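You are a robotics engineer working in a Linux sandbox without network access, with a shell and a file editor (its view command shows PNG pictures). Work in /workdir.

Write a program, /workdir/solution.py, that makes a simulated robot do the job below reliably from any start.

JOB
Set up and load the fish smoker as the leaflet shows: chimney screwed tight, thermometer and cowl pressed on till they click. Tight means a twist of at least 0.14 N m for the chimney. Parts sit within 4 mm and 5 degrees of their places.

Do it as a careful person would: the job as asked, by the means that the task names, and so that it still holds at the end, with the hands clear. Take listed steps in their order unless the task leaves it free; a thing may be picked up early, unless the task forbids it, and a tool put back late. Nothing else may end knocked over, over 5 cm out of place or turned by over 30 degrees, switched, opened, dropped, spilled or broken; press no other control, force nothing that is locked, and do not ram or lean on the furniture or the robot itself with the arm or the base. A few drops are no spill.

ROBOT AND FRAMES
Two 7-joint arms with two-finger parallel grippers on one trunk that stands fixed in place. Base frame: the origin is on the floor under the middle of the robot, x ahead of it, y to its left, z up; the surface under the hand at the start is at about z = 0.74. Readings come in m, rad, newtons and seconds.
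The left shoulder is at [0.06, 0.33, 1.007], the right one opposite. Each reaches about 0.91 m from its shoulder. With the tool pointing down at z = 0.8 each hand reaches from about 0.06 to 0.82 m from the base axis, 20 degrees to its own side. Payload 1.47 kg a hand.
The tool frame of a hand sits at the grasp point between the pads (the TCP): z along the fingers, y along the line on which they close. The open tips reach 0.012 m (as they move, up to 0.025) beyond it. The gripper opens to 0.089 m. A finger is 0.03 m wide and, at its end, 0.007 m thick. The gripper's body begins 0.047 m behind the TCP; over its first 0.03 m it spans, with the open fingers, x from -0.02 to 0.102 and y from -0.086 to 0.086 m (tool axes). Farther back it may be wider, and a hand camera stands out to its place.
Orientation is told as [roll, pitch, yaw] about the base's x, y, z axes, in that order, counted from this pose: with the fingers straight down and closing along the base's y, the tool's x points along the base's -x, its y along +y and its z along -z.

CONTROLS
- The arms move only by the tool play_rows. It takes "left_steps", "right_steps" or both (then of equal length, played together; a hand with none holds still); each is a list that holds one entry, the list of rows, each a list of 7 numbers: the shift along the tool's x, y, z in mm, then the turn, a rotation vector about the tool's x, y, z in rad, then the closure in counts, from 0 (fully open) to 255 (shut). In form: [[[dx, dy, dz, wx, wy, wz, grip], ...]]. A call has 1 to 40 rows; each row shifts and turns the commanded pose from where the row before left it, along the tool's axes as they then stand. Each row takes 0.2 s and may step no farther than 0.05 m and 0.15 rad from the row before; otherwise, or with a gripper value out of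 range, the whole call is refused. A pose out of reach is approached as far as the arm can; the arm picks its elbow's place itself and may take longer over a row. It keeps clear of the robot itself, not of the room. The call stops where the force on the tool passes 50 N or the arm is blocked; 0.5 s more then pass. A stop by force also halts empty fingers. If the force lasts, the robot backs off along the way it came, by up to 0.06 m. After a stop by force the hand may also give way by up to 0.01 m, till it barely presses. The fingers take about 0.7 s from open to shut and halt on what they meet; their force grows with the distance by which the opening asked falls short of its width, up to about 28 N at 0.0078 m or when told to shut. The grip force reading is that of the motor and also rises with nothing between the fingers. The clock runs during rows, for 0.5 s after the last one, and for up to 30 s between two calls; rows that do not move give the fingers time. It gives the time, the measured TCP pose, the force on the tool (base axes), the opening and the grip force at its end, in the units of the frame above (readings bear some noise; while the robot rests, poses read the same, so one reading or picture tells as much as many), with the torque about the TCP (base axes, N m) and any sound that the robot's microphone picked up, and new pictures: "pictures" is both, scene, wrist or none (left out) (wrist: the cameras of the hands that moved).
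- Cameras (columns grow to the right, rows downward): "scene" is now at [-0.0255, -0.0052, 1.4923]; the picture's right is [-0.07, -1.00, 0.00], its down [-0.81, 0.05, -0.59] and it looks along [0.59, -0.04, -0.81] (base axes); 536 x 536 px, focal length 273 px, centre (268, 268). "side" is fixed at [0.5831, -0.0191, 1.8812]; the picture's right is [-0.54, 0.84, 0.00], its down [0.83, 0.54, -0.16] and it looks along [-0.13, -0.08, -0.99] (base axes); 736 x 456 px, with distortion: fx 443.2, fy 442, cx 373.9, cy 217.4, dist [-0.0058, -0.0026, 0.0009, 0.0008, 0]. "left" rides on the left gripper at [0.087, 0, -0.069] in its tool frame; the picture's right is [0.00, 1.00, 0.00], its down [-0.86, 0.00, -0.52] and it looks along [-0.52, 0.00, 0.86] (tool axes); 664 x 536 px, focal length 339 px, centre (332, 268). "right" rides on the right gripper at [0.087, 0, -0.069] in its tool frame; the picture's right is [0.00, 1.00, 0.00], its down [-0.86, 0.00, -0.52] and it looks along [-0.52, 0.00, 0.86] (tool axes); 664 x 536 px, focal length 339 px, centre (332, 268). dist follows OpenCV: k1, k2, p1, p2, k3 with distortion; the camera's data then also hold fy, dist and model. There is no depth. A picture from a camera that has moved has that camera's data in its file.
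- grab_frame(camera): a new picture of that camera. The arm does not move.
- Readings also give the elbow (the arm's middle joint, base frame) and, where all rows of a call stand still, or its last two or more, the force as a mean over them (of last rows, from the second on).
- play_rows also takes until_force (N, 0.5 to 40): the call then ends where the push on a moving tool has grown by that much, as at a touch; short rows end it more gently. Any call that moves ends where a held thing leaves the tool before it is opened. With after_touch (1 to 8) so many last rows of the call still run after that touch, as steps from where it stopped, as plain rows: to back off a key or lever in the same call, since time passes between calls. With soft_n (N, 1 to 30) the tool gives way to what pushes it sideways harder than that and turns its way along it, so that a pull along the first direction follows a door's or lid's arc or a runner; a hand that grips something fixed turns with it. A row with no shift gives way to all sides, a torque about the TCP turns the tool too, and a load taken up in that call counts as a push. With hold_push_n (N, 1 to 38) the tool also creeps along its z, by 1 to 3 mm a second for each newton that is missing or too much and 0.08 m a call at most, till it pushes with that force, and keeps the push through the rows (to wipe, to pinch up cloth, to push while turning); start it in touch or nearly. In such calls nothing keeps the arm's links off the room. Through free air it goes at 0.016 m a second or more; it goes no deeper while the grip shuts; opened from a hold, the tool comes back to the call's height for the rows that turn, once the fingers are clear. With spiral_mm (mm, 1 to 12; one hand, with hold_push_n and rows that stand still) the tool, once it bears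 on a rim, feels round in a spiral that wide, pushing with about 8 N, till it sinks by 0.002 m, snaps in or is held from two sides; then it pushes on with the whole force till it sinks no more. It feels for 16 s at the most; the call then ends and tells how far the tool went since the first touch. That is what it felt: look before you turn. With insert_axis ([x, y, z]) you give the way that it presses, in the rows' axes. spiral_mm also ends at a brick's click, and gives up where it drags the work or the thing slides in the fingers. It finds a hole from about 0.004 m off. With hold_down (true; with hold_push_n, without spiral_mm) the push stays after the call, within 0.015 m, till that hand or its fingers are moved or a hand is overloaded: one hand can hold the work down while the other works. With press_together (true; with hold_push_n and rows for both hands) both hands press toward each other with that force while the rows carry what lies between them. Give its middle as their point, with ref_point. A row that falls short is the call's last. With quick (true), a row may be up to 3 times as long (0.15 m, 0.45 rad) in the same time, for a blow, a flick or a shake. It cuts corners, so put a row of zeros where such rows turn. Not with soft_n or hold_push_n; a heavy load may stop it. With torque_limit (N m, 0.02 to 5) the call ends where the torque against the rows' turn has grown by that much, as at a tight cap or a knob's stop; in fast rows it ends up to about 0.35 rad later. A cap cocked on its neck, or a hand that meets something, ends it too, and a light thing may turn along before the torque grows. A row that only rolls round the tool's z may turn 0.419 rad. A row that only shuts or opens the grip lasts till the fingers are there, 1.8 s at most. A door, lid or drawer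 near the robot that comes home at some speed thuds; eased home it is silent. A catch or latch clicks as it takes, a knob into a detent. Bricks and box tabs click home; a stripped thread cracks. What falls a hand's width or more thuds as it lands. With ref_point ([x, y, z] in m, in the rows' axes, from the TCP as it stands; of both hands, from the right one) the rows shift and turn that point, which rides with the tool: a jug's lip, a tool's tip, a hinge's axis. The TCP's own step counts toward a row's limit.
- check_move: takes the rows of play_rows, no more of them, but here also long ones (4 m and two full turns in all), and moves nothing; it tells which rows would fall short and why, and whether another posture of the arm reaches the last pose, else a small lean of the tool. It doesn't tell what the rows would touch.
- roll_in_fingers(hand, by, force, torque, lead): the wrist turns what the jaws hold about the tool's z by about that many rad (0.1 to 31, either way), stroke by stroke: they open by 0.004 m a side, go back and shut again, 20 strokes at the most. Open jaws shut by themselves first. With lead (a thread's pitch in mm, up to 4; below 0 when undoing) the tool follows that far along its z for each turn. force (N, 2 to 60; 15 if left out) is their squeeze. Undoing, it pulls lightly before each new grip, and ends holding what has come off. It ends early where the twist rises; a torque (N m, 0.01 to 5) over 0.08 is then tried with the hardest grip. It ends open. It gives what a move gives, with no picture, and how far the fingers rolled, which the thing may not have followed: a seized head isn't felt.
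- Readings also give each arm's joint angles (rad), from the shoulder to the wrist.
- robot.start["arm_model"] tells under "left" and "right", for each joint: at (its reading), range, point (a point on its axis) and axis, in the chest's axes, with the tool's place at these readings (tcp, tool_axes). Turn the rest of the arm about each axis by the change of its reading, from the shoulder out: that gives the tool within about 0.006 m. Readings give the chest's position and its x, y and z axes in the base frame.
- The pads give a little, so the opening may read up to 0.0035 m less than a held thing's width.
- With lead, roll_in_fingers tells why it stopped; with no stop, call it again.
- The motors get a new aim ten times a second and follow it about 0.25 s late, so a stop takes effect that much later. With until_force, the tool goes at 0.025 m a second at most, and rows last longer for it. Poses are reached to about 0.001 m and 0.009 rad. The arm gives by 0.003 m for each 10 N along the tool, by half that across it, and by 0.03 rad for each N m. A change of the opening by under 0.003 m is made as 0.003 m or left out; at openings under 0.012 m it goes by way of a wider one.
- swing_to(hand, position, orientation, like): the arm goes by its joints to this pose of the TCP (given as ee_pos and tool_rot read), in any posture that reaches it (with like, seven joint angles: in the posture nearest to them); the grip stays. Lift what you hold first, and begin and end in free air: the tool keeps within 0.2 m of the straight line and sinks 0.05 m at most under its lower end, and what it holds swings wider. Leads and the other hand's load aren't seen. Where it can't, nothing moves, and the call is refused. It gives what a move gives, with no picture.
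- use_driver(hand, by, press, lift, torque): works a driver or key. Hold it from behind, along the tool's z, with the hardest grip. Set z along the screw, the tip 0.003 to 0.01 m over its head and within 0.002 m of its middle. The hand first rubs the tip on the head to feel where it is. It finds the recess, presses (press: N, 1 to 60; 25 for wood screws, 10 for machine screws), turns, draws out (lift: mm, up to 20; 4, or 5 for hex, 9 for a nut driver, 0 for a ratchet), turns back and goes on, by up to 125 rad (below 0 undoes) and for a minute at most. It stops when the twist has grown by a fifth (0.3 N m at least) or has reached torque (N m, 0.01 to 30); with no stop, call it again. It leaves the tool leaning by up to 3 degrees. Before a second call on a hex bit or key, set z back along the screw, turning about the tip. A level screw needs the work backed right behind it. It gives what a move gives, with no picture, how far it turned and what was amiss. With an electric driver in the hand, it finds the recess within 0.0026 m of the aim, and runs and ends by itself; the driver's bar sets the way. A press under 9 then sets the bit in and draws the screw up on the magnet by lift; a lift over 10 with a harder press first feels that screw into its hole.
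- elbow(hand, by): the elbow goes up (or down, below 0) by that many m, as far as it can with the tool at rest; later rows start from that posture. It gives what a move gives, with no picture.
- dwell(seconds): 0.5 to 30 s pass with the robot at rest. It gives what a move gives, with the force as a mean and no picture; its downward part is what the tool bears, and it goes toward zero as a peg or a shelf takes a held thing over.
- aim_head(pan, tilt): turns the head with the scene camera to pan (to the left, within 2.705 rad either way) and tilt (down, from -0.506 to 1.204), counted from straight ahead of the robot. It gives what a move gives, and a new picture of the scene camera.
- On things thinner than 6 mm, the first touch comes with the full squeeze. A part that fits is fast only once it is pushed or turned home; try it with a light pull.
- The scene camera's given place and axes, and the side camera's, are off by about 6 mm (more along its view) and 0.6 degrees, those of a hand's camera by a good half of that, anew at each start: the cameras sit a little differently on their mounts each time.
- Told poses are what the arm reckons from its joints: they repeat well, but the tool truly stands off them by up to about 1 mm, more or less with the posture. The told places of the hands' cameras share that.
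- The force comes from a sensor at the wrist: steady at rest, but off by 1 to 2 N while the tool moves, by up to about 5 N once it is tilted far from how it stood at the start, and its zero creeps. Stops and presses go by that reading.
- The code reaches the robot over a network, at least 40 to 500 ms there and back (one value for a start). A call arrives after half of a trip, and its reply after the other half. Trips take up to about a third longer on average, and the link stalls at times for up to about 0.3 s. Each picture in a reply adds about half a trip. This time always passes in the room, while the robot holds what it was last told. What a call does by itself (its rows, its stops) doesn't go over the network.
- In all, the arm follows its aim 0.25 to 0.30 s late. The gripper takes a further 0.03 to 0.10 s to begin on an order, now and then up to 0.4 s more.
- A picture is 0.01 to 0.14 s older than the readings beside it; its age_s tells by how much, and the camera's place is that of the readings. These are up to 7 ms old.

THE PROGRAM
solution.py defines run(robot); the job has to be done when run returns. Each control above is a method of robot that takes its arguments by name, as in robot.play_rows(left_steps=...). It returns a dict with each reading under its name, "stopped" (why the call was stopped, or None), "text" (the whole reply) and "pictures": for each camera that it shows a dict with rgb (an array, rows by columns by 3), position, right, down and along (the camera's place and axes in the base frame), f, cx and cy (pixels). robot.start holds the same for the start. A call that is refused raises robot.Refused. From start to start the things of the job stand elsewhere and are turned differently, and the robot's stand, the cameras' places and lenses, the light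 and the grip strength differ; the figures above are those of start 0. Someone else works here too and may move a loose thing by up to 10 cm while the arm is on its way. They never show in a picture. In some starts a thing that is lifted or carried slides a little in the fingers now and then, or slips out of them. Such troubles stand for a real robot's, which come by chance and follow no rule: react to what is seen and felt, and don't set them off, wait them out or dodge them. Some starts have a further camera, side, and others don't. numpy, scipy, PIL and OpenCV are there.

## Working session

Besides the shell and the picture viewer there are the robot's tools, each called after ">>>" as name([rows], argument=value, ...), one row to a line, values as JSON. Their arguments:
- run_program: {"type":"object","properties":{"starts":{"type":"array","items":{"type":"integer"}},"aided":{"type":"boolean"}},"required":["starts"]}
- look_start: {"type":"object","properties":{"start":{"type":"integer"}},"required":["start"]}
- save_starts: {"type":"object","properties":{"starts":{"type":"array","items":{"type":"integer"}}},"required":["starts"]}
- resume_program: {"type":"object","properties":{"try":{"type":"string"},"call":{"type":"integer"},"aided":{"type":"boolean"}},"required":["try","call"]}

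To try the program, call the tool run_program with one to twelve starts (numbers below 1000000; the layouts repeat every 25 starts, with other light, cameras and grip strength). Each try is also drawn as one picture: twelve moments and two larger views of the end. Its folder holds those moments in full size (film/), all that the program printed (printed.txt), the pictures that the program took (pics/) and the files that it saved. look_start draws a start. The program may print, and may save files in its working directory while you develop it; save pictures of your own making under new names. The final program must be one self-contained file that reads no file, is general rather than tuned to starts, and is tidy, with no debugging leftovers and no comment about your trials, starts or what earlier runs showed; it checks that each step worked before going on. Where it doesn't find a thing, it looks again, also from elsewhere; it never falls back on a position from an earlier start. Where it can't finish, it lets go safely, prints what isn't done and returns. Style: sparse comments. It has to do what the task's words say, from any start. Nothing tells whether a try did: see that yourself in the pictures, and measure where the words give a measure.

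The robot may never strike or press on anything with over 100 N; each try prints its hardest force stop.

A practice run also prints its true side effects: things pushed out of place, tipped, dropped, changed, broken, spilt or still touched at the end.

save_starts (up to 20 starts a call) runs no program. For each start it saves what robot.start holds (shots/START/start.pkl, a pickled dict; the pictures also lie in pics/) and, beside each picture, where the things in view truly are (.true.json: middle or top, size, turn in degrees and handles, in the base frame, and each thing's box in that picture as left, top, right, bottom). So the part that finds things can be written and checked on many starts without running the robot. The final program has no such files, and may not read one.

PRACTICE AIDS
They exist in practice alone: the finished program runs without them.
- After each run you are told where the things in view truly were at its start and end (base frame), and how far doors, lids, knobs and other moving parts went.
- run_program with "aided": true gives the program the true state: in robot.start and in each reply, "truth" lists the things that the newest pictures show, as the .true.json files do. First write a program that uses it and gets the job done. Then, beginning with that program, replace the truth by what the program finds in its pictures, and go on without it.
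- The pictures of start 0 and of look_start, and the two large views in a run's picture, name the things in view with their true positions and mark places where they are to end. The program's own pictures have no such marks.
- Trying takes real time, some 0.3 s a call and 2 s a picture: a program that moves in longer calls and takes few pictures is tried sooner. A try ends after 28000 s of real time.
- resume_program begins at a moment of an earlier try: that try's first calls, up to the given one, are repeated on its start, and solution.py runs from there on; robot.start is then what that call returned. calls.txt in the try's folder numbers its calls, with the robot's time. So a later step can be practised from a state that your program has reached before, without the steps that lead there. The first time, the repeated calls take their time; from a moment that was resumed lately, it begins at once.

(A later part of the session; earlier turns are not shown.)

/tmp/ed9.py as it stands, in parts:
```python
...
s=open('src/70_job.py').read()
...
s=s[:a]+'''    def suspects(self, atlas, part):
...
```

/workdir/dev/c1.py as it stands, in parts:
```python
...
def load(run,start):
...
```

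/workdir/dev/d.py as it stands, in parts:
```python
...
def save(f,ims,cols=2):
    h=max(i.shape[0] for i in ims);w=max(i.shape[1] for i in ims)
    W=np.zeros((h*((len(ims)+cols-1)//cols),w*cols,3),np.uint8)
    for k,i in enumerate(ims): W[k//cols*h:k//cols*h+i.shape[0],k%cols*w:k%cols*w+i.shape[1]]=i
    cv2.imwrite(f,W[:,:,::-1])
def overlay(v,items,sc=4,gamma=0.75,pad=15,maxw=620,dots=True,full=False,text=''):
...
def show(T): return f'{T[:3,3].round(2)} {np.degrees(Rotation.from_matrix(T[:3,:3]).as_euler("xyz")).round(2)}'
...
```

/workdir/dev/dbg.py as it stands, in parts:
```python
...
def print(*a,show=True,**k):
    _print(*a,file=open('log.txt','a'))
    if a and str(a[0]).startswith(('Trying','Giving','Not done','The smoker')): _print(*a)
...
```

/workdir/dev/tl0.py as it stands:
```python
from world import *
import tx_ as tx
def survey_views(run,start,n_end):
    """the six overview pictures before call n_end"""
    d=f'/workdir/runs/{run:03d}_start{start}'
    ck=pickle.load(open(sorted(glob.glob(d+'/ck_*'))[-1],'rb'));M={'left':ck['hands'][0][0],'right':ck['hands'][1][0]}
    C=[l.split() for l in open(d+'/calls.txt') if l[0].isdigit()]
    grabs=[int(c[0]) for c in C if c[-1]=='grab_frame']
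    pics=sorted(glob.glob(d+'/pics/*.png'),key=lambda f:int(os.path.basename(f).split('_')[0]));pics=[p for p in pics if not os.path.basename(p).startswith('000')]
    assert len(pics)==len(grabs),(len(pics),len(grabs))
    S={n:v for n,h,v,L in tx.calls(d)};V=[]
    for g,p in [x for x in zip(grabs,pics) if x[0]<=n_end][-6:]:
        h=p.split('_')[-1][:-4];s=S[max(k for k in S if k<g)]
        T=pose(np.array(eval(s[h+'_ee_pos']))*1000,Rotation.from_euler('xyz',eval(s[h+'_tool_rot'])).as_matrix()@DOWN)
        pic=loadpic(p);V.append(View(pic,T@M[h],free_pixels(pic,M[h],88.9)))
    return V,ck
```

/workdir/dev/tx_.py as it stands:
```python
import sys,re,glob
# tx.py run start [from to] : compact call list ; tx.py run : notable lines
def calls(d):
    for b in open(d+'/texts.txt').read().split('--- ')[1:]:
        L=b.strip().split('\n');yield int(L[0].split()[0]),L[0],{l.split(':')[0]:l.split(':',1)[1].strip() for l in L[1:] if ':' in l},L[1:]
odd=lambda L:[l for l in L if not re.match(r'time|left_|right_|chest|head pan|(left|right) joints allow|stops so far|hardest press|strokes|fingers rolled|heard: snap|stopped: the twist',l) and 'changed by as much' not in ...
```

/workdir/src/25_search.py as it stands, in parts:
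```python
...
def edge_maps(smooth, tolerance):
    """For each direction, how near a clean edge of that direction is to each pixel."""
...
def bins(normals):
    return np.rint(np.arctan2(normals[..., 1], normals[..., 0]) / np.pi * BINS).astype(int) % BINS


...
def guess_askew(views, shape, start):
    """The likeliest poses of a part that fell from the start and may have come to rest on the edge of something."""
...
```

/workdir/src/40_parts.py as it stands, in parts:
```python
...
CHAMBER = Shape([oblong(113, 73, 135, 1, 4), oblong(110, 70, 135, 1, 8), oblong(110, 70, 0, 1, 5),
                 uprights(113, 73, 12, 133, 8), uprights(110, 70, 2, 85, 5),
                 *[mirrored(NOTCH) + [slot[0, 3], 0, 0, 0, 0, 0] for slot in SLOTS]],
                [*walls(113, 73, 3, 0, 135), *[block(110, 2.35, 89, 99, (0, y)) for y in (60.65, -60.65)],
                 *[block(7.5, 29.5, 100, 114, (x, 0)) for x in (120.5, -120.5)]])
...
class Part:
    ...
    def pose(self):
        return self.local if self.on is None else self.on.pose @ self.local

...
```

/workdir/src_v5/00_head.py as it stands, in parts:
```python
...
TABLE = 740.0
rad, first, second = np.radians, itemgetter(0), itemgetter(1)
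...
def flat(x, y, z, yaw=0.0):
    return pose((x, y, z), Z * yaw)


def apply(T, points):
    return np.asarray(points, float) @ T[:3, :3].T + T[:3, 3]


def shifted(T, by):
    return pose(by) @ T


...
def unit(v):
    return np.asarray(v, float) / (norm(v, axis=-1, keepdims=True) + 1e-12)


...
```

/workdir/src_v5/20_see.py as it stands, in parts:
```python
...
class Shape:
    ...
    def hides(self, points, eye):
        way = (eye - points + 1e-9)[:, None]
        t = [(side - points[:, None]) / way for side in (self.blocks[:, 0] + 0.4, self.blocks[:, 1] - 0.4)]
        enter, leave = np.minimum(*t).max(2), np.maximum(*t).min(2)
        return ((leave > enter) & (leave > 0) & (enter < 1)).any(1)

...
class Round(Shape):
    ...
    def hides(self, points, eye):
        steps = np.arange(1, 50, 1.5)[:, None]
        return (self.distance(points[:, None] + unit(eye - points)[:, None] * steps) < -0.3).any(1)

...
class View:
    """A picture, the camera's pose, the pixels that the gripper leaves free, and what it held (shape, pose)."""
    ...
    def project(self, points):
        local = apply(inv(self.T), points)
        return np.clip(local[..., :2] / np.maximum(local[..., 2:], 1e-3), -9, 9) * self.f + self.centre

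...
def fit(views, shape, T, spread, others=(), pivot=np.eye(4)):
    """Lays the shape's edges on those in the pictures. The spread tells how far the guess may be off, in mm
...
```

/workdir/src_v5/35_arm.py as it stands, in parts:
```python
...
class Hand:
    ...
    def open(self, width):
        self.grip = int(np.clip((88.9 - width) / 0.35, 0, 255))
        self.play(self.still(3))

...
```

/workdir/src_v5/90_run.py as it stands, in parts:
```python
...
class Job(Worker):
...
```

```bash
cd /workdir; ls runs/042_*/fell*; cat dev/d.py | head -80; cat dev/tl1.py; cat dev/dbg.py | head -80
```

```text
runs/042_start211/fell_153.pkl
runs/042_start211/fell_227.pkl
runs/042_start211/fell_302.pkl
runs/042_start211/fell_74.pkl
runs/042_start212/fell_151.pkl
runs/042_start212/fell_223.pkl
runs/042_start212/fell_304.pkl
runs/042_start212/fell_72.pkl
runs/042_start213/fell_112.pkl
runs/042_start213/fell_144.pkl
runs/042_start213/fell_181.pkl
runs/042_start213/fell_213.pkl
runs/042_start213/fell_265.pkl
runs/042_start213/fell_342.pkl
runs/042_start213/fell_367.pkl
runs/042_start213/fell_392.pkl
runs/042_start213/fell_466.pkl
runs/042_start213/fell_75.pkl
runs/042_start214/fell_145.pkl
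runs/042_start214/fell_215.pkl
runs/042_start214/fell_290.pkl
runs/042_start214/fell_73.pkl
runs/042_start215/fell_149.pkl
runs/042_start215/fell_224.pkl
runs/042_start215/fell_267.pkl
runs/042_start215/fell_342.pkl
runs/042_start215/fell_367.pkl
runs/042_start215/fell_392.pkl
runs/042_start215/fell_428.pkl
runs/042_start215/fell_459.pkl
runs/042_start215/fell_490.pkl
runs/042_start215/fell_521.pkl
runs/042_start215/fell_73.pkl
runs/042_start216/fell_147.pkl
runs/042_start216/fell_173.pkl
runs/042_start216/fell_199.pkl
runs/042_start216/fell_225.pkl
runs/042_start216/fell_251.pkl
runs/042_start216/fell_295.pkl
runs/042_start216/fell_320.pkl
runs/042_start216/fell_345.pkl
runs/042_start216/fell_377.pkl
runs/042_start216/fell_402.pkl
runs/042_start216/fell_427.pkl
runs/042_start216/fell_459.pkl
runs/042_start216/fell_484.pkl
runs/042_start216/fell_509.pkl
runs/042_start216/fell_541.pkl
runs/042_start216/fell_566.pkl
runs/042_start216/fell_591.pkl
runs/042_start216/fell_623.pkl
runs/042_start216/fell_648.pkl
runs/042_start216/fell_672.pkl
runs/042_start216/fell_710.pkl
runs/042_start216/fell_742.pkl
runs/042_start216/fell_75.pkl
runs/042_start216/fell_774.pkl
runs/042_start216/fell_806.pkl
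runs/042_start216/fell_838.pkl
runs/042_start217/fell_146.pkl
runs/042_start217/fell_218.pkl
runs/042_start217/fell_243.pkl
runs/042_start217/fell_268.pkl
runs/042_start217/fell_300.pkl
runs/042_start217/fell_325.pkl
runs/042_start217/fell_350.pkl
runs/042_start217/fell_382.pkl
runs/042_start217/fell_407.pkl
runs/042_start217/fell_432.pkl
runs/042_start217/fell_464.pkl
runs/042_start217/fell_489.pkl
runs/042_start217/fell_514.pkl
runs/042_start217/fell_546.pkl
runs/042_start217/fell_571.pkl
runs/042_start217/fell_596.pkl
runs/042_start217/fell_634.pkl
runs/042_start217/fell_665.pkl
runs/042_start217/fell_696.pkl
runs/042_start217/fell_727.pkl
runs/042_start217/fell_73.pkl
runs/042_start217/fell_758.pkl
import sys,glob,json,pickle,os,time
for _f in sorted(glob.glob('/workdir/src/*.py')): exec(compile(open(_f).read(),_f,'exec'))
np.set_printoptions(precision=2,suppress=True,linewidth=200)
def told(c):
    return frame(np.array(c['position'])*1000,c['along'],c['down'])
def loadpic(f):
    c=json.load(open(f[:-4]+'.json'));c['rgb']=cv2.imread(f)[:,:,::-1].copy();return c
def save(f,ims,cols=2):
    h=max(i.shape[0] for i in ims);w=max(i.shape[1] for i in ims)
    W=np.zeros((h*((len(ims)+cols-1)//cols),w*cols,3),np.uint8)
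    for k,i in enumerate(ims): W[k//cols*h:k//cols*h+i.shape[0],k%cols*w:k%cols*w+i.shape[1]]=i
    cv2.imwrite(f,W[:,:,::-1])
def overlay(v,items,sc=4,gamma=0.75,pad=15,maxw=620,dots=True,full=False,text=''):
    P=[v.trace(s,T)[1] for s,T in items];uv=np.vstack(P)
    if not len(uv) and not full: return np.zeros((5,5,3),np.uint8)
    lo=np.zeros(2,int) if full else np.maximum(uv.min(0)-pad,0).astype(int);hi=np.array(v.rgb.shape[1::-1]) if full else (uv.max(0)+pad).astype(int)
    im=v.rgb[lo[1]:hi[1],lo[0]:hi[0]];sc=min(sc,maxw/max(im.shape[1],im.shape[0]*1.2))
    im=cv2.resize((255*(im/255.)**gamma).astype(np.uint8),None,fx=sc,fy=sc,interpolation=cv2.INTER_CUBIC if sc>1 else cv2.INTER_AREA)
    if dots:
      for k,p in enumerate(P):
        for q in ((p-lo+0.5)*sc-0.5): cv2.circle(im,tuple(np.round(q*8).astype(int)),8,[(255,0,0),(0,255,0),(255,0,255),(255,255,0)][k%4],-1,cv2.LINE_AA,3)
    if text: cv2.putText(im,text,(3,13),0,0.45,(255,255,0),1,cv2.LINE_AA)
    return im
def plane(v,O,ex,ey,res=0.25,gamma=0.8,grid=10,axes=(0,1)):
    a=np.arange(ex[0],ex[1],res);b=np.arange(ey[1],ey[0],-res)
    A,B=np.meshgrid(a,b);P=np.zeros(A.shape+(3,));P[...,axes[0]]=A;P[...,axes[1]]=B
    uv=v.project(apply(O,P)).astype(np.float32)
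    im=cv2.remap(v.rgb,uv[...,0],uv[...,1],cv2.INTER_CUBIC);im=(255*(im/255.)**gamma).astype(np.uint8)
    if grid:
        o=im.copy()
        for g in range(int(np.ceil(ex[0]/grid))*grid,int(ex[1])+1,grid):
            x=int(round((g-ex[0])/res));cv2.line(o,(x,0),(x,o.shape[0]),(0,255,0),1)
            for i in (im,o): cv2.putText(i,str(g),(x+1,10),0,0.33,(255,0,0))
        for g in range(int(np.ceil(ey[0]/grid))*grid,int(ey[1])+1,grid):
            y=int(round((ey[1]-g)/res));cv2.line(o,(0,y),(o.shape[1],y),(0,255,0),1)
            for i in (im,o): cv2.putText(i,str(g),(1,y-1),0,0.33,(255,0,0))
        im=cv2.addWeighted(im,0.75,o,0.25,0)
    return im
def show(T): return f'{T[:3,3].round(2)} {np.degrees(Rotation.from_matrix(T[:3,:3]).as_euler("xyz")).round(2)}'
def delta(A,B):
    D=inv(A)@B;return np.r_[D[:3,3],np.degrees(rotvec(D))]
FM=np.ones((536,664),np.uint8)
for sx in (1,-1):
    cv2.fillPoly(FM,[np.array([[332+sx*(x-332),y] for x,y in [(0,536),(0,470),(50,455),(140,320),(195,318),(225,400),(195,500),(332,500),(332,536)]],np.int32)],0)
def fitdims(views,make,d,free,T,spread,mounts=None,widths=(2.5,2,1.5,1,1,0.8),verbose=True):
    """joint pose, dims (and camera mount) fit"""
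    d=dict(d);spread=np.array(spread,float);C=np.eye(4);T0=[v.T.copy() for v in views];d0=dict(d)
    for w in widths:
        S=make(**d);A=[];b=[];m=[]
        S2=[make(**{**d,f:d[f]+0.01}) for f in free]
        for v in views:
            pts,pix,n=v.trace(S,T)
            if not len(pts): continue
            eye=apply(inv(T),v.eye);E=S.outline(eye)[:,:3]
            idx=np.array([np.argmin(((E-p)**2).sum(1)) for p in pts])
            J=v.slopes(T,pts,n)
            JD=[]
            for s in S2:
                E2=s.outline(eye)[:,:3]
                if len(E2)!=len(E): JD.append(np.zeros(len(pts)));continue
                JD.append((J[:,:3]*(E2[idx]-E[idx])/0.01).sum(1))
            JM=-v.slopes(v.T,apply(inv(v.T)@T,pts),n) if mounts else np.zeros((len(pts),6))
            o,me=peaks(v.contrast(pix,n,int(2*w+2)),w)
            A.append(np.column_stack([J,JM]+JD));b.append(o);m.append(me)
        A=np.vstack(A);b=np.concatenate(b);m=np.concatenate(m)
        st=np.r_[0.1/(spread+1e-4)**2,np.full(6,1e-3),np.full(len(free),0.05)];x=np.zeros(A.shape[1])
        for _ in range(6):
            W=A.T*m/(1+((b-A@x)/(0.5*w))**2);x=np.linalg.solve(W@A+np.diag(st),W@b)
        T=nudged(T,x[:6]);C=nudged(C,x[6:12])
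        for v,t in zip(views,T0): v.T=t@C
        for f,e in zip(free,x[12:]): d[f]+=e
    if verbose:
        print(show(T),'score',m.mean().round(3),'med',np.median(np.abs(b)).round(2),{f:round(float(d[f]),2) for f in free})
        if mounts: print('mount change',delta(np.eye(4),C))
    return T,d,C
from scipy.optimize import least_squares
def collect(views,S,Ts,w=1.0):
    obs=[]
    for v,T in zip(views,Ts):
        pts,pix,n=v.trace(S,T);E=S.outline(apply(inv(T),v.eye))[:,:3]
from tl0 import *
def guess_askew(views, shape, T, spread, keep, N=30000, seed=0):
    rng, spread = np.random.default_rng(seed), np.array(spread, float)
    edges = shape.edges[~shape.hides(shape.edges[:, :3], 500 * Z)]
    edges = edges[::1 + len(edges) // 70]
    steps = rng.uniform(-1, 1, (N, 6)) * spread
    for tolerance, best, scatter in ((13, 500, 0.12), (9, 200, 0.07), (5, 100, 0.04), (3, keep, 0)):
        turns = Rotation.from_rotvec(rad(steps[:, 3:])).as_matrix() @ T[:3, :3]
        points = edges[:, :3] @ turns.transpose(0, 2, 1) + (T[:3, 3] + steps[:, :3])[:, None]
        ahead, score = points + edges[:, 3:] @ turns.transpose(0, 2, 1), 0
        for view in views:
            pixels = view.project(points)
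            x, y = np.moveaxis(np.clip(np.rint(pixels).astype(int), 0, np.array(view.free.shape[::-1]) - 1), 2, 0)
            kinds = bins(((view.project(ahead) - pixels)[..., ::-1] * [-1, 1]).reshape(-1, 2)).reshape(x.shape)
            score = score + (edge_maps(view.smooth, tolerance) * view.free)[kinds, y, x].sum(1)
        order = np.argsort(-score)[:best]
        found = [pose(T[:3, 3] + steps[i, :3], turns[i]) for i in order[:keep]]
        steps = np.repeat(steps[order], 20, 0) + rng.normal(0, scatter, (20 * best, 6)) * spread
    return found
if __name__=='__main__':
  for n in (283,308,333):
    V,ck=survey_views(41,174,n)
    T0=flat(614,-183,780,rad(-90))
    for seed in range(3):
        t=time.time();G=guess_askew(V,CHAMBER,T0,(70,70,40,30,30,25),4,seed=seed);t1=time.time()-t
        Fs=[fit(V,CHAMBER,T,(4,4,4,2,2,2)) for T in G];T,s=max(Fs,key=second)
        print(n,round(t1,1),apply(T,67*Z),show(T),[round(f[1],2) for f in Fs])
  save('/tmp/m.jpg',[overlay(v,[(CHAMBER,T)],sc=1.5) for v in V if len(v.trace(CHAMBER,T)[0])>50],3)


# ---------------------------------------------------------------- dev
import pickle,time,base64,traceback
np.set_printoptions(precision=1,suppress=True,linewidth=200)
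def _delta(A,B):
    D=inv(A)@B;return np.r_[D[:3,3],np.degrees(rotvec(D))]
_N=[0]
_print=print
def print(*a,show=True,**k):
    _print(*a,file=open('log.txt','a'))
    if a and str(a[0]).startswith(('Trying','Giving','Not done','The smoker')): _print(*a)
def _draw(tag,views,items):
    ims=[]
    for v in views:
        im=v.rgb.copy()
        for k,p in enumerate(items(v)):
            for q in p: cv2.circle(im,tuple(np.round(q*8).astype(int)),6,[(255,0,0),(0,255,0)][k%2],-1,cv2.LINE_AA,3)
        ims.append(im)
    cv2.imwrite(f'f{_N[0]:03d}_{tag}.jpg',np.hstack(ims)[:,:,::-1],[1,88])
def _log(self,kind,part,*a):
    n=part.name.split()[-1] if 'rod' not in part.name else part.name.split()[0];t=f"{self.state['time']:.0f}/{self.hands[0].robot.n}"
    if kind in('fit','held','study','glance'):
        views,T,score=a;_N[0]+=1
        print(t,_N[0],kind,n,_delta(part.pose,T) if kind!='study' else (T[:3,3],T[:3,2].round(2).tolist()),round(score,2),flush=True)
        _draw(kind+'_'+n,views if kind=='study' else views[-1:],lambda v:[v.trace(part.shape,T,self.things(part))[1]])
        with open('fits.pkl','ab') as f: pickle.dump((_N[0],kind,part.name,T if kind=='study' else part.pose,T,score,[(cv2.imencode('.png',v.rgb)[1],v.T,v.f,v.centre,np.packbits(v.free),[([p.name for p in self.parts if p.shape is a][0],b) for a,b in v.loads]) for v in views],[(p.name,p.pose) for p in self.parts if p.local is not None and p is not part]),f)
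    elif kind=='locate':
        T=a[1];print(t,'locate',n,None if T is None else (T[:3,3],round(np.degrees(yaw_of(T)))),round(a[2],2))
    elif kind=='grip':
        h=a[0];print(t,'grip',n,h.name,round(h.opening,1),h.read('grasp_force'),'short',round(a[1],1),'lean',round(np.degrees(angle(h.pose[:3,2],-Z))),h.read('force'),h.read('joint angles'))
    elif kind=='down':
        h,g=a;print(t,'down',n,h.pose[:3,3]-g[:3,3],np.degrees(rotvec(h.pose@inv(g))).round(2).tolist(),h.read('force'),(self.state['stopped'] or '')[:40])
    else: print(t,kind,n,*[np.array(x) if isinstance(x,tuple) else x for x in a])
Scene.log=_log
class Counted:
    def __init__(s,r,n=0): s.r,s.n,s.start,s.Refused=r,n,r.start,r.Refused
    def __getattr__(s,k):
        def f(**a):
            s.n+=1;out=getattr(s.r,k)(**a)
            if k!='grab_frame': open('texts.txt','a').write(f"--- {s.n} {k} { {x:y for x,y in a.items() if 'steps' not in x} }\n{out['text']}\n")
            return out
        return f
def _ckpt(J,tag):
    ix=lambda o:None if o is None else (J.parts+J.hands).index(o)
    d=dict(n=J.hands[0].robot.n,state={k:v for k,v in J.state.items() if k not in('pictures','truth')},hands=[(h.mount,h.grip,ix(h.load),h.origin and (h.origin[0],ix(h.origin[1])),h.width) for h in J.hands],
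      parts=[(ix(p.on),p.local,ix(p.base),p.place,p.done) for p in J.parts])
    pickle.dump(d,open(f"ck_{d['n']:03d}_{tag}.pkl",'wb'))
def _restore(cls,robot,blob):
    d=pickle.loads(base64.b64decode(blob));R=Counted(robot,d['n']);R.start={**d['state'],**robot.start};J=cls(R);A=J.parts+J.hands;ob=lambda i:None if i is None else A[i]
    for h,(m,g,l,o,*w) in zip(J.hands,d['hands']): h.mount,h.grip,h.load,h.origin,h.width=m,g,ob(l),o and (o[0],ob(o[1])),(w or [27.6])[0]
    for p,(o,l,b,pl,dn) in zip(J.parts,d['parts']): p.on,p.local,p.base,p.place,p.done=ob(o),l,ob(b),pl,dn
    return J
_seat,_survey,_share,_pick=Job.seat,Job.survey,Job.share,Job.pick
_SKIP=[False]
def _d(J,p):
    if p.done: return
    _SKIP[0]=False;_seat(J,p);_ckpt(J,p.name.replace(' ','_'))
def _s(J,*a):
    if _SKIP[0] and len(a)>2 and not (len(a)==3 and not J.chimney.done and 'lid' in CKNAME): return
    _survey(J,*a);_ckpt(J,'survey')
def _p(J,p):
    for h in J.hands:
        if h.load is p: return h
    return _pick(J,p)
Job.seat,Job.survey,Job.pick=_d,_s,_p
Job.share=lambda J,P: list(P) if _SKIP[0] and any(p.done for p in P) else _share(J,P)
_room=Job.make_room
Job.make_room=lambda J: J.chamber.done or _room(J)
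_giveup=Job.assemble
def _a(J):
    try: _giveup(J)
    except Trouble: raise
    except Exception: print(traceback.format_exc());_print(traceback.format_exc());raise
Job.assemble=_a
def _job(robot):
    _SKIP[0]=bool(CK)
    return _restore(Job,robot,CK) if CK else Job(Counted(robot))
def run(robot): _job(robot).run()
CK=None;CKNAME=''
```

```bash
cd /workdir; cat dev/tl0.py; sed -n 80,200p dev/d.py | grep -n "^def" ; grep -n "^def" dev/world.py; python - <<'E'
import pickle,glob,re
for f in sorted(glob.glob('runs/042_*/fell_*.pkl'),key=lambda f:(f[:18],int(re.findall(r'\d+',f)[-1]))):
    n,fell,tr,V=pickle.load(open(f,'rb'))
    print(f[9:],n,fell[:3,3].round(),[( [round(1000*c) for c in u['centre']],u['yaw'],u.get('tilt')) for u in (tr or []) if u['name']==n])
E
```

```text
from world import *
import tx_ as tx
def survey_views(run,start,n_end):
    """the six overview pictures before call n_end"""
    d=f'/workdir/runs/{run:03d}_start{start}'
    ck=pickle.load(open(sorted(glob.glob(d+'/ck_*'))[-1],'rb'));M={'left':ck['hands'][0][0],'right':ck['hands'][1][0]}
    C=[l.split() for l in open(d+'/calls.txt') if l[0].isdigit()]
    grabs=[int(c[0]) for c in C if c[-1]=='grab_frame']
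    pics=sorted(glob.glob(d+'/pics/*.png'),key=lambda f:int(os.path.basename(f).split('_')[0]));pics=[p for p in pics if not os.path.basename(p).startswith('000')]
    assert len(pics)==len(grabs),(len(pics),len(grabs))
    S={n:v for n,h,v,L in tx.calls(d)};V=[]
    for g,p in [x for x in zip(grabs,pics) if x[0]<=n_end][-6:]:
        h=p.split('_')[-1][:-4];s=S[max(k for k in S if k<g)]
        T=pose(np.array(eval(s[h+'_ee_pos']))*1000,Rotation.from_euler('xyz',eval(s[h+'_tool_rot'])).as_matrix()@DOWN)
        pic=loadpic(p);V.append(View(pic,T@M[h],free_pixels(pic,M[h],88.9)))
    return V,ck
5:def truth(s):
2:def from_truth(t):
17:def fences(box):
21:def job_of(s):
30:def lean_of(g): return int(round(np.degrees(np.arccos(np.clip(-g.pose[2,2],-1,1)))))*(1 if g.pose[2,0]>=-1e-6 else -1)
32:def fits(run,start='*'):
42:def jointdims(items,make,d,free,widths=(2,1.5,1.5,1,1,0.8,0.8),dim_stiff=0.05):
66:def seg(a,b,n): return line(a,b,norm(np.subtract(b,a))/(n+0.5))
67:def over(s):
75:def full(s):
start211/fell_74.pkl wood chip pan [489.  48. 854.] [([399, 69, 755], 5.0, 0), ([478, 76, 755], -102.0, 0)]
start211/fell_153.pkl drip plate [420. 174. 857.] [([410, 202, 765], -7.0, 1)]
start211/fell_227.pkl smoke chamber [ 576. -299.  821.] [([582, -406, 819], -79.0, 3)]
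start211/fell_302.pkl smoker lid [ 476. -330.  938.] [([444, -415, 769], -92.0, 3)]
start212/fell_72.pkl wood chip pan [495.  21. 809.] [([410, 101, 755], 2.0, 0), ([486, 54, 755], -83.0, 0)]
start212/fell_151.pkl drip plate [414. 185. 872.] [([396, 217, 765], 2.0, 1)]
start212/fell_223.pkl smoke chamber [ 584. -341.  842.] [([561, -439, 811], -87.0, 0)]
start212/fell_304.pkl smoker lid [ 435. -352.  919.] [([399, -432, 766], -91.0, 2)]
start213/fell_75.pkl wood chip pan [570.  16. 810.] [([529, 134, 766], 83.0, 152), ([573, 181, 755], -103.0, 0)]
start213/fell_112.pkl wood chip pan [570.  16. 810.] [([529, 134, 766], 83.0, 152), ([573, 181, 755], -103.0, 0)]
start213/fell_144.pkl wood chip pan [570.  16. 810.] [([529, 134, 766], 83.0, 152), ([573, 181, 755], -103.0, 0)]
start213/fell_181.pkl wood chip pan [570.  16. 810.] [([529, 134, 766], 83.0, 152), ([573, 181, 755], -103.0, 0)]
start213/fell_213.pkl wood chip pan [570.  16. 810.] [([529, 134, 766], 83.0, 152), ([573, 181, 755], -103.0, 0)]
start213/fell_265.pkl drip plate [532. 175. 858.] [([495, 255, 764], 85.0, 4)]
start213/fell_342.pkl smoke chamber [ 638. -102.  840.] [([648, -216, 842], -86.0, 14)]
start213/fell_367.pkl smoke chamber [ 638. -102.  840.] [([648, -216, 842], -86.0, 14)]
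start213/fell_392.pkl smoke chamber [ 638. -102.  840.] [([648, -216, 842], -86.0, 14)]
start213/fell_466.pkl smoker lid [ 580. -193.  944.] [([560, -298, 770], -82.0, 3)]
start214/fell_73.pkl wood chip pan [557. -43. 810.] [([509, 28, 760], -90.0, 11), ([570, 59, 755], -90.0, 0)]
start214/fell_145.pkl drip plate [550.  76. 858.] [([508, 168, 765], 103.0, 2)]
start214/fell_215.pkl smoke chamber [ 672. -318.  818.] [([676, -413, 817], -95.0, 3)]
start214/fell_290.pkl smoker lid [ 557. -351.  933.] [([523, -438, 764], -96.0, 0)]
start215/fell_73.pkl wood chip pan [ 635. -168.  809.] [([607, -109, 765], -82.0, 9), ([589, 67, 755], -89.0, 0)]
start215/fell_149.pkl drip plate [590.  27. 858.] [([564, 147, 770], -85.0, 10)]
start215/fell_224.pkl smoke chamber [ 689. -336.  856.] [([704, -431, 811], -91.0, 0)]
start215/fell_267.pkl smoke chamber [ 698. -404.  826.] [([703, -431, 811], -91.0, 0)]
start215/fell_342.pkl smoker lid [ 591. -267.  946.] [([583, -370, 789], -94.0, 14)]
start215/fell_367.pkl smoker lid [ 591. -267.  946.] [([583, -370, 789], -94.0, 14)]
start215/fell_392.pkl smoker lid [ 591. -267.  946.] [([583, -370, 789], -94.0, 14)]
start215/fell_428.pkl smoker lid [ 591. -267.  946.] [([583, -370, 789], -94.0, 14)]
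start215/fell_459.pkl smoker lid [ 591. -267.  946.] [([583, -370, 789], -94.0, 14)]
start215/fell_490.pkl smoker lid [ 591. -267.  946.] [([583, -370, 789], -94.0, 14)]
start215/fell_521.pkl smoker lid [ 591. -267.  946.] [([583, -370, 789], -94.0, 14)]
start216/fell_75.pkl wood chip pan [564. -22. 854.] [([466, 23, 755], -93.0, 0), ([555, 0, 755], -104.0, 0)]
start216/fell_147.pkl drip plate [597. -63. 872.] [([563, 16, 762], -101.0, 4)]
start216/fell_173.pkl drip plate [597. -63. 872.] [([563, 16, 762], -101.0, 4)]
start216/fell_199.pkl drip plate [597. -63. 872.] [([563, 16, 762], -101.0, 4)]
start216/fell_225.pkl drip plate [597. -63. 872.] [([563, 16, 762], -101.0, 4)]
start216/fell_251.pkl drip plate [597. -63. 872.] [([563, 16, 762], -101.0, 4)]
start216/fell_295.pkl smoke chamber [ 649. -256.  824.] [([660, -353, 844], -90.0, 15)]
start216/fell_320.pkl smoke chamber [ 649. -256.  824.] [([660, -353, 844], -90.0, 15)]
start216/fell_345.pkl smoke chamber [ 649. -256.  824.] [([660, -353, 844], -90.0, 15)]
start216/fell_377.pkl smoke chamber [ 649. -256.  824.] [([660, -353, 844], -90.0, 15)]
start216/fell_402.pkl smoke chamber [ 649. -256.  824.] [([660, -353, 844], -90.0, 15)]
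start216/fell_427.pkl smoke chamber [ 649. -256.  824.] [([660, -353, 844], -90.0, 15)]
start216/fell_459.pkl smoke chamber [ 649. -256.  824.] [([660, -353, 844], -90.0, 15)]
start216/fell_484.pkl smoke chamber [ 649. -256.  824.] [([660, -353, 844], -90.0, 15)]
start216/fell_509.pkl smoke chamber [ 649. -256.  824.] [([660, -353, 844], -90.0, 15)]
start216/fell_541.pkl smoke chamber [ 649. -256.  824.] [([660, -353, 844], -90.0, 15)]
start216/fell_566.pkl smoke chamber [ 649. -256.  824.] [([660, -353, 844], -90.0, 15)]
start216/fell_591.pkl smoke chamber [ 649. -256.  824.] [([660, -353, 844], -90.0, 15)]
start216/fell_623.pkl smoke chamber [ 649. -256.  824.] [([660, -353, 844], -90.0, 15)]
start216/fell_648.pkl smoke chamber [ 649. -256.  824.] [([660, -353, 844], -90.0, 15)]
start216/fell_672.pkl smoke chamber [ 649. -256.  824.] [([660, -353, 844], -90.0, 15)]
start216/fell_710.pkl smoke chamber [ 649. -256.  824.] [([660, -353, 844], -90.0, 15)]
start216/fell_742.pkl smoke chamber [ 649. -256.  824.] [([660, -353, 844], -90.0, 15)]
start216/fell_774.pkl smoke chamber [ 649. -256.  824.] [([660, -353, 844], -90.0, 15)]
start216/fell_806.pkl smoke chamber [ 649. -256.  824.] [([660, -353, 844], -90.0, 15)]
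start216/fell_838.pkl smoke chamber [ 649. -256.  824.] [([660, -353, 844], -90.0, 15)]
start217/fell_73.pkl wood chip pan [ 654. -185.  855.] [([491, 68, 755], -89.0, 0), ([647, -170, 766], -91.0, 0)]
start217/fell_146.pkl drip plate [533. 143. 857.] [([520, 180, 771], 107.0, 6)]
start217/fell_218.pkl smoke chamber [ 673. -255.  822.] [([689, -362, 839], -86.0, 15)]
start217/fell_243.pkl smoke chamber [ 673. -255.  822.] [([689, -362, 839], -86.0, 15)]
start217/fell_268.pkl smoke chamber [ 673. -255.  822.] [([689, -362, 839], -86.0, 15)]
start217/fell_300.pkl smoke chamber [ 673. -255.  822.] [([689, -362, 839], -86.0, 15)]
start217/fell_325.pkl smoke chamber [ 673. -255.  822.] [([689, -362, 839], -86.0, 15)]
start217/fell_350.pkl smoke chamber [ 673. -255.  822.] [([689, -362, 839], -86.0, 15)]
start217/fell_382.pkl smoke chamber [ 673. -255.  822.] [([689, -362, 839], -86.0, 15)]
start217/fell_407.pkl smoke chamber [ 673. -255.  822.] [([689, -362, 839], -86.0, 15)]
start217/fell_432.pkl smoke chamber [ 673. -255.  822.] [([689, -362, 839], -86.0, 15)]
start217/fell_464.pkl smoke chamber [ 673. -255.  822.] [([689, -362, 839], -86.0, 15)]
start217/fell_489.pkl smoke chamber [ 673. -255.  822.] [([689, -362, 839], -86.0, 15)]
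start217/fell_514.pkl smoke chamber [ 673. -255.  822.] [([689, -362, 839], -86.0, 15)]
start217/fell_546.pkl smoke chamber [ 673. -255.  822.] [([689, -362, 839], -86.0, 15)]
start217/fell_571.pkl smoke chamber [ 673. -255.  822.] [([689, -362, 839], -86.0, 15)]
start217/fell_596.pkl smoke chamber [ 673. -255.  822.] [([689, -362, 839], -86.0, 15)]
start217/fell_634.pkl smoke chamber [ 673. -255.  822.] [([689, -362, 839], -86.0, 15)]
start217/fell_665.pkl smoke chamber [ 673. -255.  822.] [([689, -362, 839], -86.0, 15)]
start217/fell_696.pkl smoke chamber [ 673. -255.  822.] [([689, -362, 839], -86.0, 15)]
start217/fell_727.pkl smoke chamber [ 673. -255.  822.] [([689, -362, 839], -86.0, 15)]
start217/fell_758.pkl smoke chamber [ 673. -255.  822.] [([689, -362, 839], -86.0, 15)]
```

```bash
cd /workdir; sed -n 1,45p dev/world.py | cut -c1-260; cat > dev/fl.py <<'E'
from world import *
import re
def cases(run=42,per=2):
    out=[];seen={}
    for f in sorted(glob.glob(f'/workdir/runs/{run:03d}_*/fell_*.pkl'),key=lambda f:(os.path.dirname(f),int(re.findall(r'\d+',f)[-1]))):
        n,fell,tr,VV=pickle.load(open(f,'rb'));d=os.path.dirname(f);k=(d,n,int(fell[0,3]));seen[k]=seen.get(k,0)+1
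        if seen[k]>per: continue
        N=int(re.findall(r'\d+',f)[-1])
        cks=sorted(glob.glob(d+'/ck_*'));ck=pickle.load(open([c for c in cks if int(os.path.basename(c)[3:6])<N][-1],'rb'));ck0=pickle.load(open(cks[0],'rb'))
        out.append((f[len('/workdir/runs/'):],n,fell,[np.array(u['centre'])*1000 for u in tr if u['name']==n],VV,ck,ck0))
    return out
def views(VV):
    V=[]
    for png,T,f,c,free in VV:
        rgb=cv2.imdecode(png,1);V.append(View(dict(rgb=rgb,f=f,cx=c[0]+.5,cy=c[1]+.5),T,np.unpackbits(free)[:rgb.shape[0]*rgb.shape[1]].reshape(rgb.shape[:2])))
    return V
class R:
    Refused=Exception
    def __init__(s,st): s.start=st
def scene(ck):
    J=Job(R(ck['state']));A=J.parts+J.hands;ob=lambda i:None if i is None else A[i]
    for p,(o,l,b,pl,dn) in zip(J.parts,ck['parts']): p.on,p.local,p.base,p.place,p.done=ob(o),l,ob(b),pl,dn
    J.log=lambda *a:None
    return J
MID={'wood chip pan':11,'drip plate':13,'smoke chamber':67,'smoker lid':19}
if __name__=='__main__':
  for f,n,fell,tr,VV,ck,ck0 in cases():
    J=scene(ck0);V=views(VV);P=[p for p in J.parts if p.name==n];p=min(P,key=lambda p:norm(p.pose-fell))
    back=(p.pose-fell)[:3,3]*[1,1,0];F=shifted(fell,min(60,norm(back))*unit(back))
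    t=time.time();G=guess_askew(V,p.shape,F);Fs=[fit(V,p.shape,T,p.spread) for T in G];T,s=max(Fs,key=second)
    print(f,n,round(time.time()-t,1),'err',min(norm(apply(T,MID[n]*Z)-c) for c in tr).round(),round(s,2),show(T),flush=True)
E
cd dev; python fl.py
```

```text
from d import *
def from_truth(t):
    """name -> list of poses in my object frames"""
    out={}
    for n,l in t.items():
        for u in l:
            c=np.array(u['centre'])*1000;y=rad(u['yaw']);z=u['foot_top_z'][0]*1000
            if n in('thermometer','chimney','chimney cowl'):
                a=rad(u['tilt']);T=pose(c,Z*y)@pose(turn=Y*a)
            elif 'rod' in n and n!='rod stand': T=flat(c[0],c[1],838,y)
            elif n=='drip plate': T=flat(c[0],c[1],c[2]-13,y)
            else: T=flat(c[0],c[1],z,y)
            out.setdefault(n,[]).append(T)
    return out
class Fake:
    def __init__(s,start): s.start=start
def fences(box):
    x,y=box[:2,3]
    return [(Shape([line((0,0,0),(1,0,0))],[[[0,-330,-50],[200,330,290]]]),pose((x+125,y,740),Y*np.arctan(0.45))),
            (Shape([line((0,0,0),(1,0,0))],[[[-900,-200,0],[900,0,900]]]),pose((x,y-550,740)))]
def job_of(s):
    st=pickle.load(open(f'/workdir/shots/{s}/start.pkl','rb'));J=Scene(Fake(st));P=from_truth(truth(s))
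    for p in J.parts:
        if P.get(p.name): p.set(P[p.name].pop(0),None)
    R=J.sprats+J.salmon;c=np.mean([r.pose[:3,3] for r in R],0)
    J.stand.set(flat(c[0],c[1],740,yaw_of(R[0].pose)),None)
    for h in J.hands:
        J.state[h.name+'_ee_pos']=h.rest[:3,3]/1000;J.state[h.name+'_tool_rot']=Rotation.from_matrix(h.rest[:3,:3]@DOWN).as_euler('xyz')
    return J
def lean_of(g): return int(round(np.degrees(np.arccos(np.clip(-g.pose[2,2],-1,1)))))*(1 if g.pose[2,0]>=-1e-6 else -1)
SH={'fire box':'BOX','wood chip pan':'PAN','drip plate':'PLATE','smoke chamber':'CHAMBER','sprat rod':'SPRATS','salmon rod':'SALMON','smoker lid':'LID','chimney':'CHIMNEY','thermometer':'THERMOMETER','chimney cowl':'COWL','rod stand':'STAND','board':'BOARD'}
def fits(run,start='*'):
    out={}
    with open(glob.glob(f'/workdir/runs/{run:03d}_start{start}/fits.pkl')[0],'rb') as f:
        while True:
            try: n,kind,name,T0,T,score,vs,others=pickle.load(f)
            except EOFError: return out
            V=[]
            for png,VT,ff,c,free,*loads in vs:
                rgb=cv2.imdecode(png,1);V.append(View({'rgb':rgb,'f':ff,'cx':c[0]+.5,'cy':c[1]+.5},VT,np.unpackbits(free)[:rgb.shape[0]*rgb.shape[1]].reshape(rgb.shape[:2]),[(globals()[SH[a]],b) for a,b in (loads[0] if loads else [])]))
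            out[n]=dict(kind=kind,name=name,shape=globals()[SH[name]],T0=T0,T=T,score=score,views=V,others=[(globals()[SH[a]],b) for a,b in others])
def jointdims(items,make,d,free,widths=(2,1.5,1.5,1,1,0.8,0.8),dim_stiff=0.05):
    """items: [views, T, spread, others]; shared dims, separate poses"""
    d=dict(d)
    for w in widths:
042_start211/fell_74.pkl wood chip pan 5.7 err 4.0 0.63 [477.78  78.62 740.14] [-0.33 -3.58 77.85]
042_start211/fell_153.pkl drip plate 4.8 err 7.0 0.58 [408.47 205.65 745.88] [ -0.48  -1.94 172.52]
042_start211/fell_227.pkl smoke chamber 5.0 err 2.0 0.48 [ 579.58 -403.21  750.16] [ -1.25   2.81 -78.96]
042_start211/fell_302.pkl smoker lid 4.9 err 2.0 0.51 [ 444.09 -414.77  747.58] [ -0.04   2.2  -91.58]
042_start212/fell_72.pkl wood chip pan 5.0 err 2.0 0.55 [484.97  52.   745.41] [ 5.93 -0.14 97.77]
042_start212/fell_151.pkl drip plate 5.2 err 6.0 0.57 [396.45 213.06 756.2 ] [-0.54  2.35  2.64]
042_start212/fell_223.pkl smoke chamber 6.5 err 3.0 0.49 [ 559.66 -438.29  741.43] [-0.23 -0.11 92.73]
042_start212/fell_304.pkl smoker lid 6.5 err 3.0 0.57 [ 396.01 -431.02  745.23] [ -1.16   0.27 -90.81]
042_start213/fell_75.pkl wood chip pan 4.2 err 173.0 0.49 [623.85  -7.24 734.56] [  9.3   16.3  -85.69]
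042_start213/fell_112.pkl wood chip pan 4.1 err 173.0 0.52 [623.13  -7.74 736.5 ] [  8.    13.35 -88.47]
042_start213/fell_265.pkl drip plate 4.2 err 1.0 0.66 [496.45 254.11 751.1 ] [  1.36  -3.74 -95.76]
042_start213/fell_342.pkl smoke chamber 4.9 err 173.0 0.25 [647.77 -88.14 724.43] [ 12.36 -29.93 -93.96]
042_start213/fell_367.pkl smoke chamber 5.0 err 176.0 0.25 [625.17 -80.16 729.34] [  9.51 -25.01 -93.43]
042_start213/fell_466.pkl smoker lid 4.2 err 3.0 0.6 [ 560.26 -297.62  748.27] [ -0.03   2.88 -82.11]
042_start214/fell_73.pkl wood chip pan 4.2 err 2.0 0.63 [510.26  25.07 748.94] [ -1.94 -10.22 -88.96]
042_start214/fell_145.pkl drip plate 4.7 err 5.0 0.55 [510.44 168.38 747.46] [  1.17   5.05 -78.18]
042_start214/fell_215.pkl smoke chamber 4.7 err 2.0 0.56 [ 675.09 -409.84  747.83] [ -0.3    2.56 -95.25]
042_start214/fell_290.pkl smoker lid 4.8 err 2.0 0.62 [ 520.88 -438.05  743.76] [ -0.63  -0.13 -96.28]
042_start215/fell_73.pkl wood chip pan 4.2 err 65.0 0.43 [ 633.17 -164.91  732.69] [  1.78  -2.02 -85.67]
042_start215/fell_149.pkl drip plate 5.2 err 0.0 0.54 [564.35 144.51 757.29] [  1.2  -10.6  -86.01]
042_start215/fell_224.pkl smoke chamber 5.6 err 0.0 0.59 [ 704.41 -431.02  743.88] [ -0.05  -0.01 -91.17]
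042_start215/fell_267.pkl smoke chamber 6.0 err 1.0 0.59 [ 703.21 -430.65  744.1 ] [ -0.13  -0.01 -91.45]
042_start215/fell_342.pkl smoker lid 5.1 err 1.0 0.51 [ 583.02 -365.92  769.83] [  0.03  13.58 -93.62]
042_start215/fell_367.pkl smoker lid 5.8 err 1.0 0.52 [ 583.63 -366.08  769.48] [  0.13  13.57 -93.66]
042_start216/fell_75.pkl wood chip pan 4.5 err 2.0 0.64 [556.79   2.   744.43] [-0.31 -2.57 75.93]
042_start216/fell_147.pkl drip plate 5.1 err 4.0 0.59 [565.16  15.15 746.34] [   1.45   -6.87 -101.42]
042_start216/fell_173.pkl drip plate 5.2 err 3.0 0.63 [564.9   15.19 746.75] [   2.67   -6.75 -101.48]
042_start216/fell_295.pkl smoke chamber 5.7 err 156.0 0.23 [ 633.65 -244.14  751.08] [  2.61 -36.33 -89.8 ]
042_start216/fell_320.pkl smoke chamber 5.6 err 160.0 0.23 [ 641.66 -234.56  729.71] [ 10.61 -25.36 -93.61]
042_start217/fell_73.pkl wood chip pan 5.5 err 48.0 0.49 [ 652.21 -126.19  749.7 ] [  4.6  -16.48 -92.58]
042_start217/fell_146.pkl drip plate 5.6 err 1.0 0.64 [520.01 178.13 759.33] [  0.42   6.2  106.56]
042_start217/fell_218.pkl smoke chamber 5.2 err 213.0 0.24 [ 648.59 -201.87  736.7 ] [  16.58  -35.23 -102.02]
042_start217/fell_243.pkl smoke chamber 4.9 err 211.0 0.23 [ 655.42 -196.42  717.76] [  14.14  -25.93 -102.48]
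```

```bash
cd /workdir/dev; cat > fl2.py <<'E'
from fl import *
C=[c for c in cases(per=1) if c[1]=='smoke chamber' and c[0][9:12] in('213','216','217')]
ims=[]
for f,n,fell,tr,VV,ck,ck0 in C:
    V=views(VV);best=[]
    for ax in rad(range(0,360,45)):
        T=pose(tr[0],rad(15)*np.array([np.cos(ax),np.sin(ax),0]))@flat(0,0,-67,rad(-88));best.append(fit(V,CHAMBER,T,(6,6,6,6,6,4)))
    T,s=max(best,key=second);print(f,show(T),s,'fell',show(fell))
    ims+=[overlay(v,[(CHAMBER,T)],sc=1.2,pad=60,maxw=420) for v in V[3:]]
    pickle.dump(T,open(f'/tmp/true_{f[9:12]}.pkl','wb'))
save('/tmp/m.jpg',ims,3)
E
python fl2.py
```

```text
042_start213/fell_342.pkl [ 639.99 -200.82  775.94] [ -5.87  13.18 -86.43] 0.5748169355918159 fell [ 637.8  -101.83  839.5 ] [ -0.11  -0.29 -88.1 ]
042_start216/fell_295.pkl [ 651.87 -336.7   779.37] [ -7.59  13.25 -89.52] 0.5332562875547694 fell [ 648.81 -255.66  824.42] [  0.23   0.   -87.98]
042_start217/fell_218.pkl [ 688.58 -343.18  773.29] [  0.27  15.62 -86.22] 0.5297554691646827 fell [ 672.93 -255.    822.47] [ -0.23   0.   -91.13]
```

View /tmp/m.jpg

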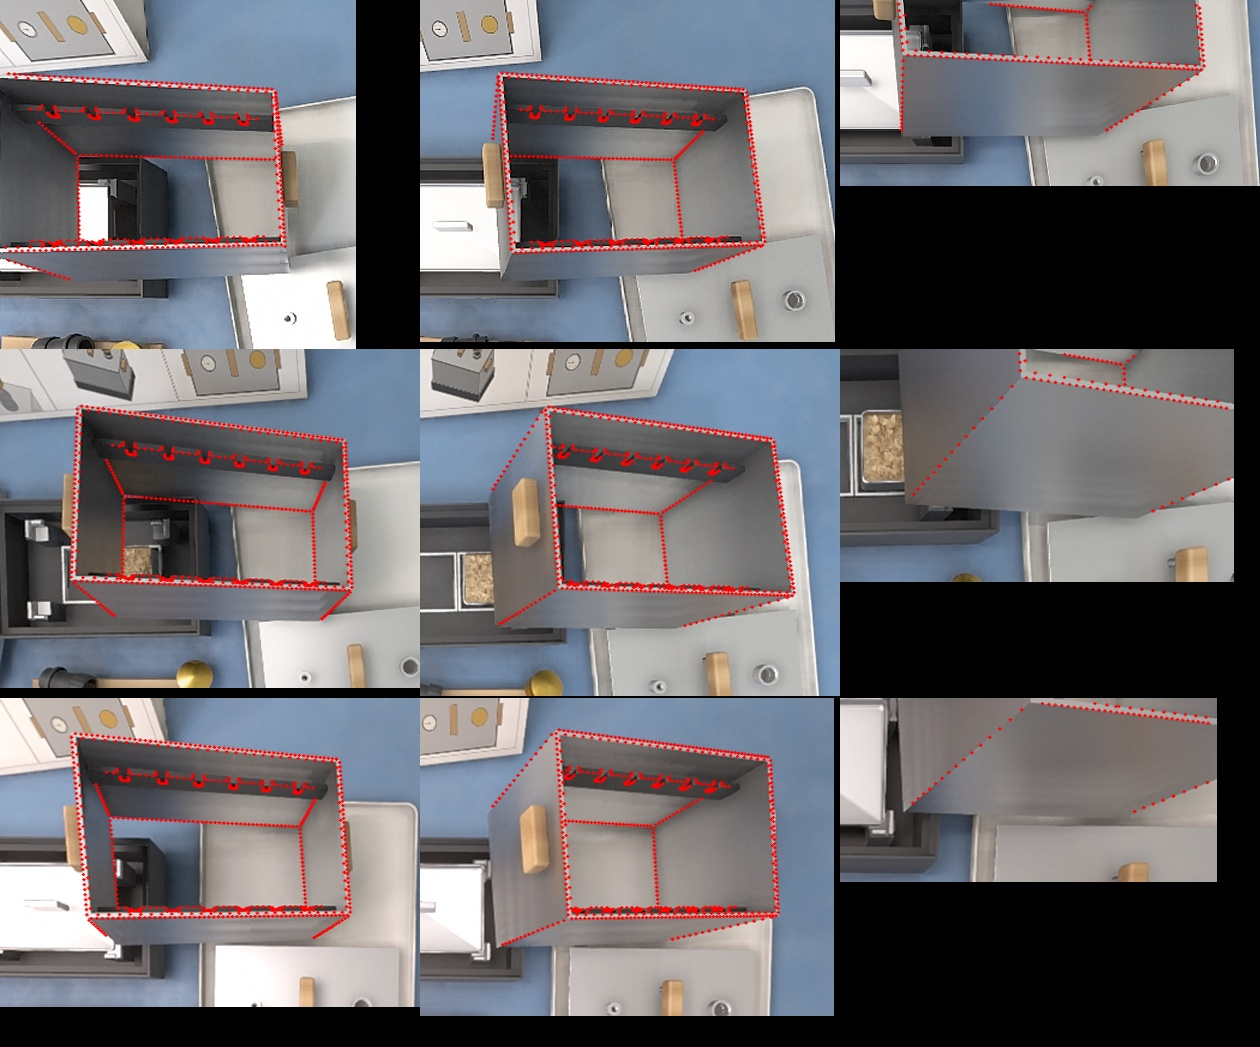

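```bash
cd /workdir/dev; cat > fl3.py <<'E'
from fl import *
def ga(views, shape, start, MAPS, seed=0, N=30000, tols=(13,9,5,3), n=70, thin=0, tilt=30, low=1, centred=1):
    rng, fall = np.random.default_rng(seed), start[2, 3] - TABLE
    spread = np.array([90, 90, 1, tilt, tilt, 25])
    edges = shape.edges[~shape.hides(shape.edges[:, :3], 500 * Z)]
    if thin:
        edges = edges[np.unique(np.rint(edges[:, :3] / (thin*norm(shape.bounds[1]))), axis=0, return_index=True)[1]]
    edges = edges[::1 + len(edges) // n]
    c=edges[:,:3].mean(0)*centred
    steps = rng.uniform(-1, 1, (N, 6)) * spread
    for tolerance, keep, scatter in zip(tols,(500,200,100,3),(0.12,0.07,0.04,0)):
        turns = Rotation.from_rotvec(rad(steps[:, 3:])).as_matrix() @ start[:3, :3]
        points = (edges[:, :3]-c) @ turns.transpose(0, 2, 1)
        places = start[:3,3]+steps[:,:3]
        places[:,2]=TABLE+np.abs(steps[:,2])**low*fall-points[...,2].min(1)
        points+=places[:,None]
        ahead, scores = points + edges[:, 3:] @ turns.transpose(0, 2, 1), 0
        for k,view in enumerate(views):
            if (k,tolerance) not in MAPS: MAPS[k,tolerance]=edge_maps(view.smooth, tolerance) * view.free
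            pixels = view.project(points)
            x, y = np.moveaxis(np.clip(np.rint(pixels).astype(int), 0, np.array(view.free.shape[::-1]) - 1), 2, 0)
            normals = (view.project(ahead) - pixels)[..., ::-1] * [-1, 1]
            scores = scores + MAPS[k,tolerance][bins(normals), y, x].sum(1)
        best = np.argsort(-scores)[:keep]
        found = [pose(places[i], turns[i])@pose(-c) for i in best]
        steps = np.repeat(steps[best], 20, 0) + rng.normal(0, scatter, (20 * keep, 6)) * spread
    return found
VAR=eval(sys.argv[1]);sel=sys.argv[2:]
for f,n,fell,tr,VV,ck,ck0 in cases(per=1):
    if sel and not any(s in f+n for s in sel): continue
    J=scene(ck0);V=views(VV);P=[p for p in J.parts if p.name==n];p=min(P,key=lambda p:norm(p.pose-fell))
    back=(p.pose-fell)[:3,3]*[1,1,0];F=shifted(fell,min(60,norm(back))*unit(back));M={};out=[]
    for kw in VAR:
      o=''
      for seed in (0,1):
        G=ga(V,p.shape,F,M,seed,**kw);Fs=[fit(V,p.shape,T,p.spread) for T in G];T,s=max(Fs,key=second)
        o+=f'{min(norm(apply(T,MID[n]*Z)-c) for c in tr):4.0f}/{s:.2f}'
      out.append(o)
    print(f[9:],n.split()[-1].ljust(8),' | '.join(out),flush=True)
E
python fl3.py "[{},dict(low=2),dict(low=2,thin=0.08),dict(low=2,thin=0.12,tols=(17,11,7,3))]" 213/fell_342 216/fell_295 217/fell_218 215/fell_342 215/fell_73 217/fell_73
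```

```text
213/fell_342.pkl chamber     1/0.57   1/0.57 |    1/0.58   1/0.57 |    1/0.58   1/0.57 |    1/0.57 173/0.18
215/fell_73.pkl pan        65/0.43  65/0.43 |   65/0.44  67/0.44 |   61/0.43  64/0.43 |   66/0.45  67/0.44
215/fell_342.pkl lid         1/0.51   2/0.45 |    1/0.51   1/0.51 |    1/0.51   1/0.51 |    1/0.51   1/0.51
216/fell_295.pkl chamber     1/0.53   1/0.53 |    2/0.53   3/0.46 |    1/0.53   1/0.53 |  123/0.20 122/0.20
217/fell_73.pkl pan        51/0.51  48/0.48 |   51/0.50  51/0.50 |   52/0.51  52/0.50 |   51/0.50  52/0.51
217/fell_218.pkl chamber     2/0.53   2/0.53 |    2/0.53   2/0.53 |    2/0.53   2/0.53 |  159/0.18 167/0.17
```

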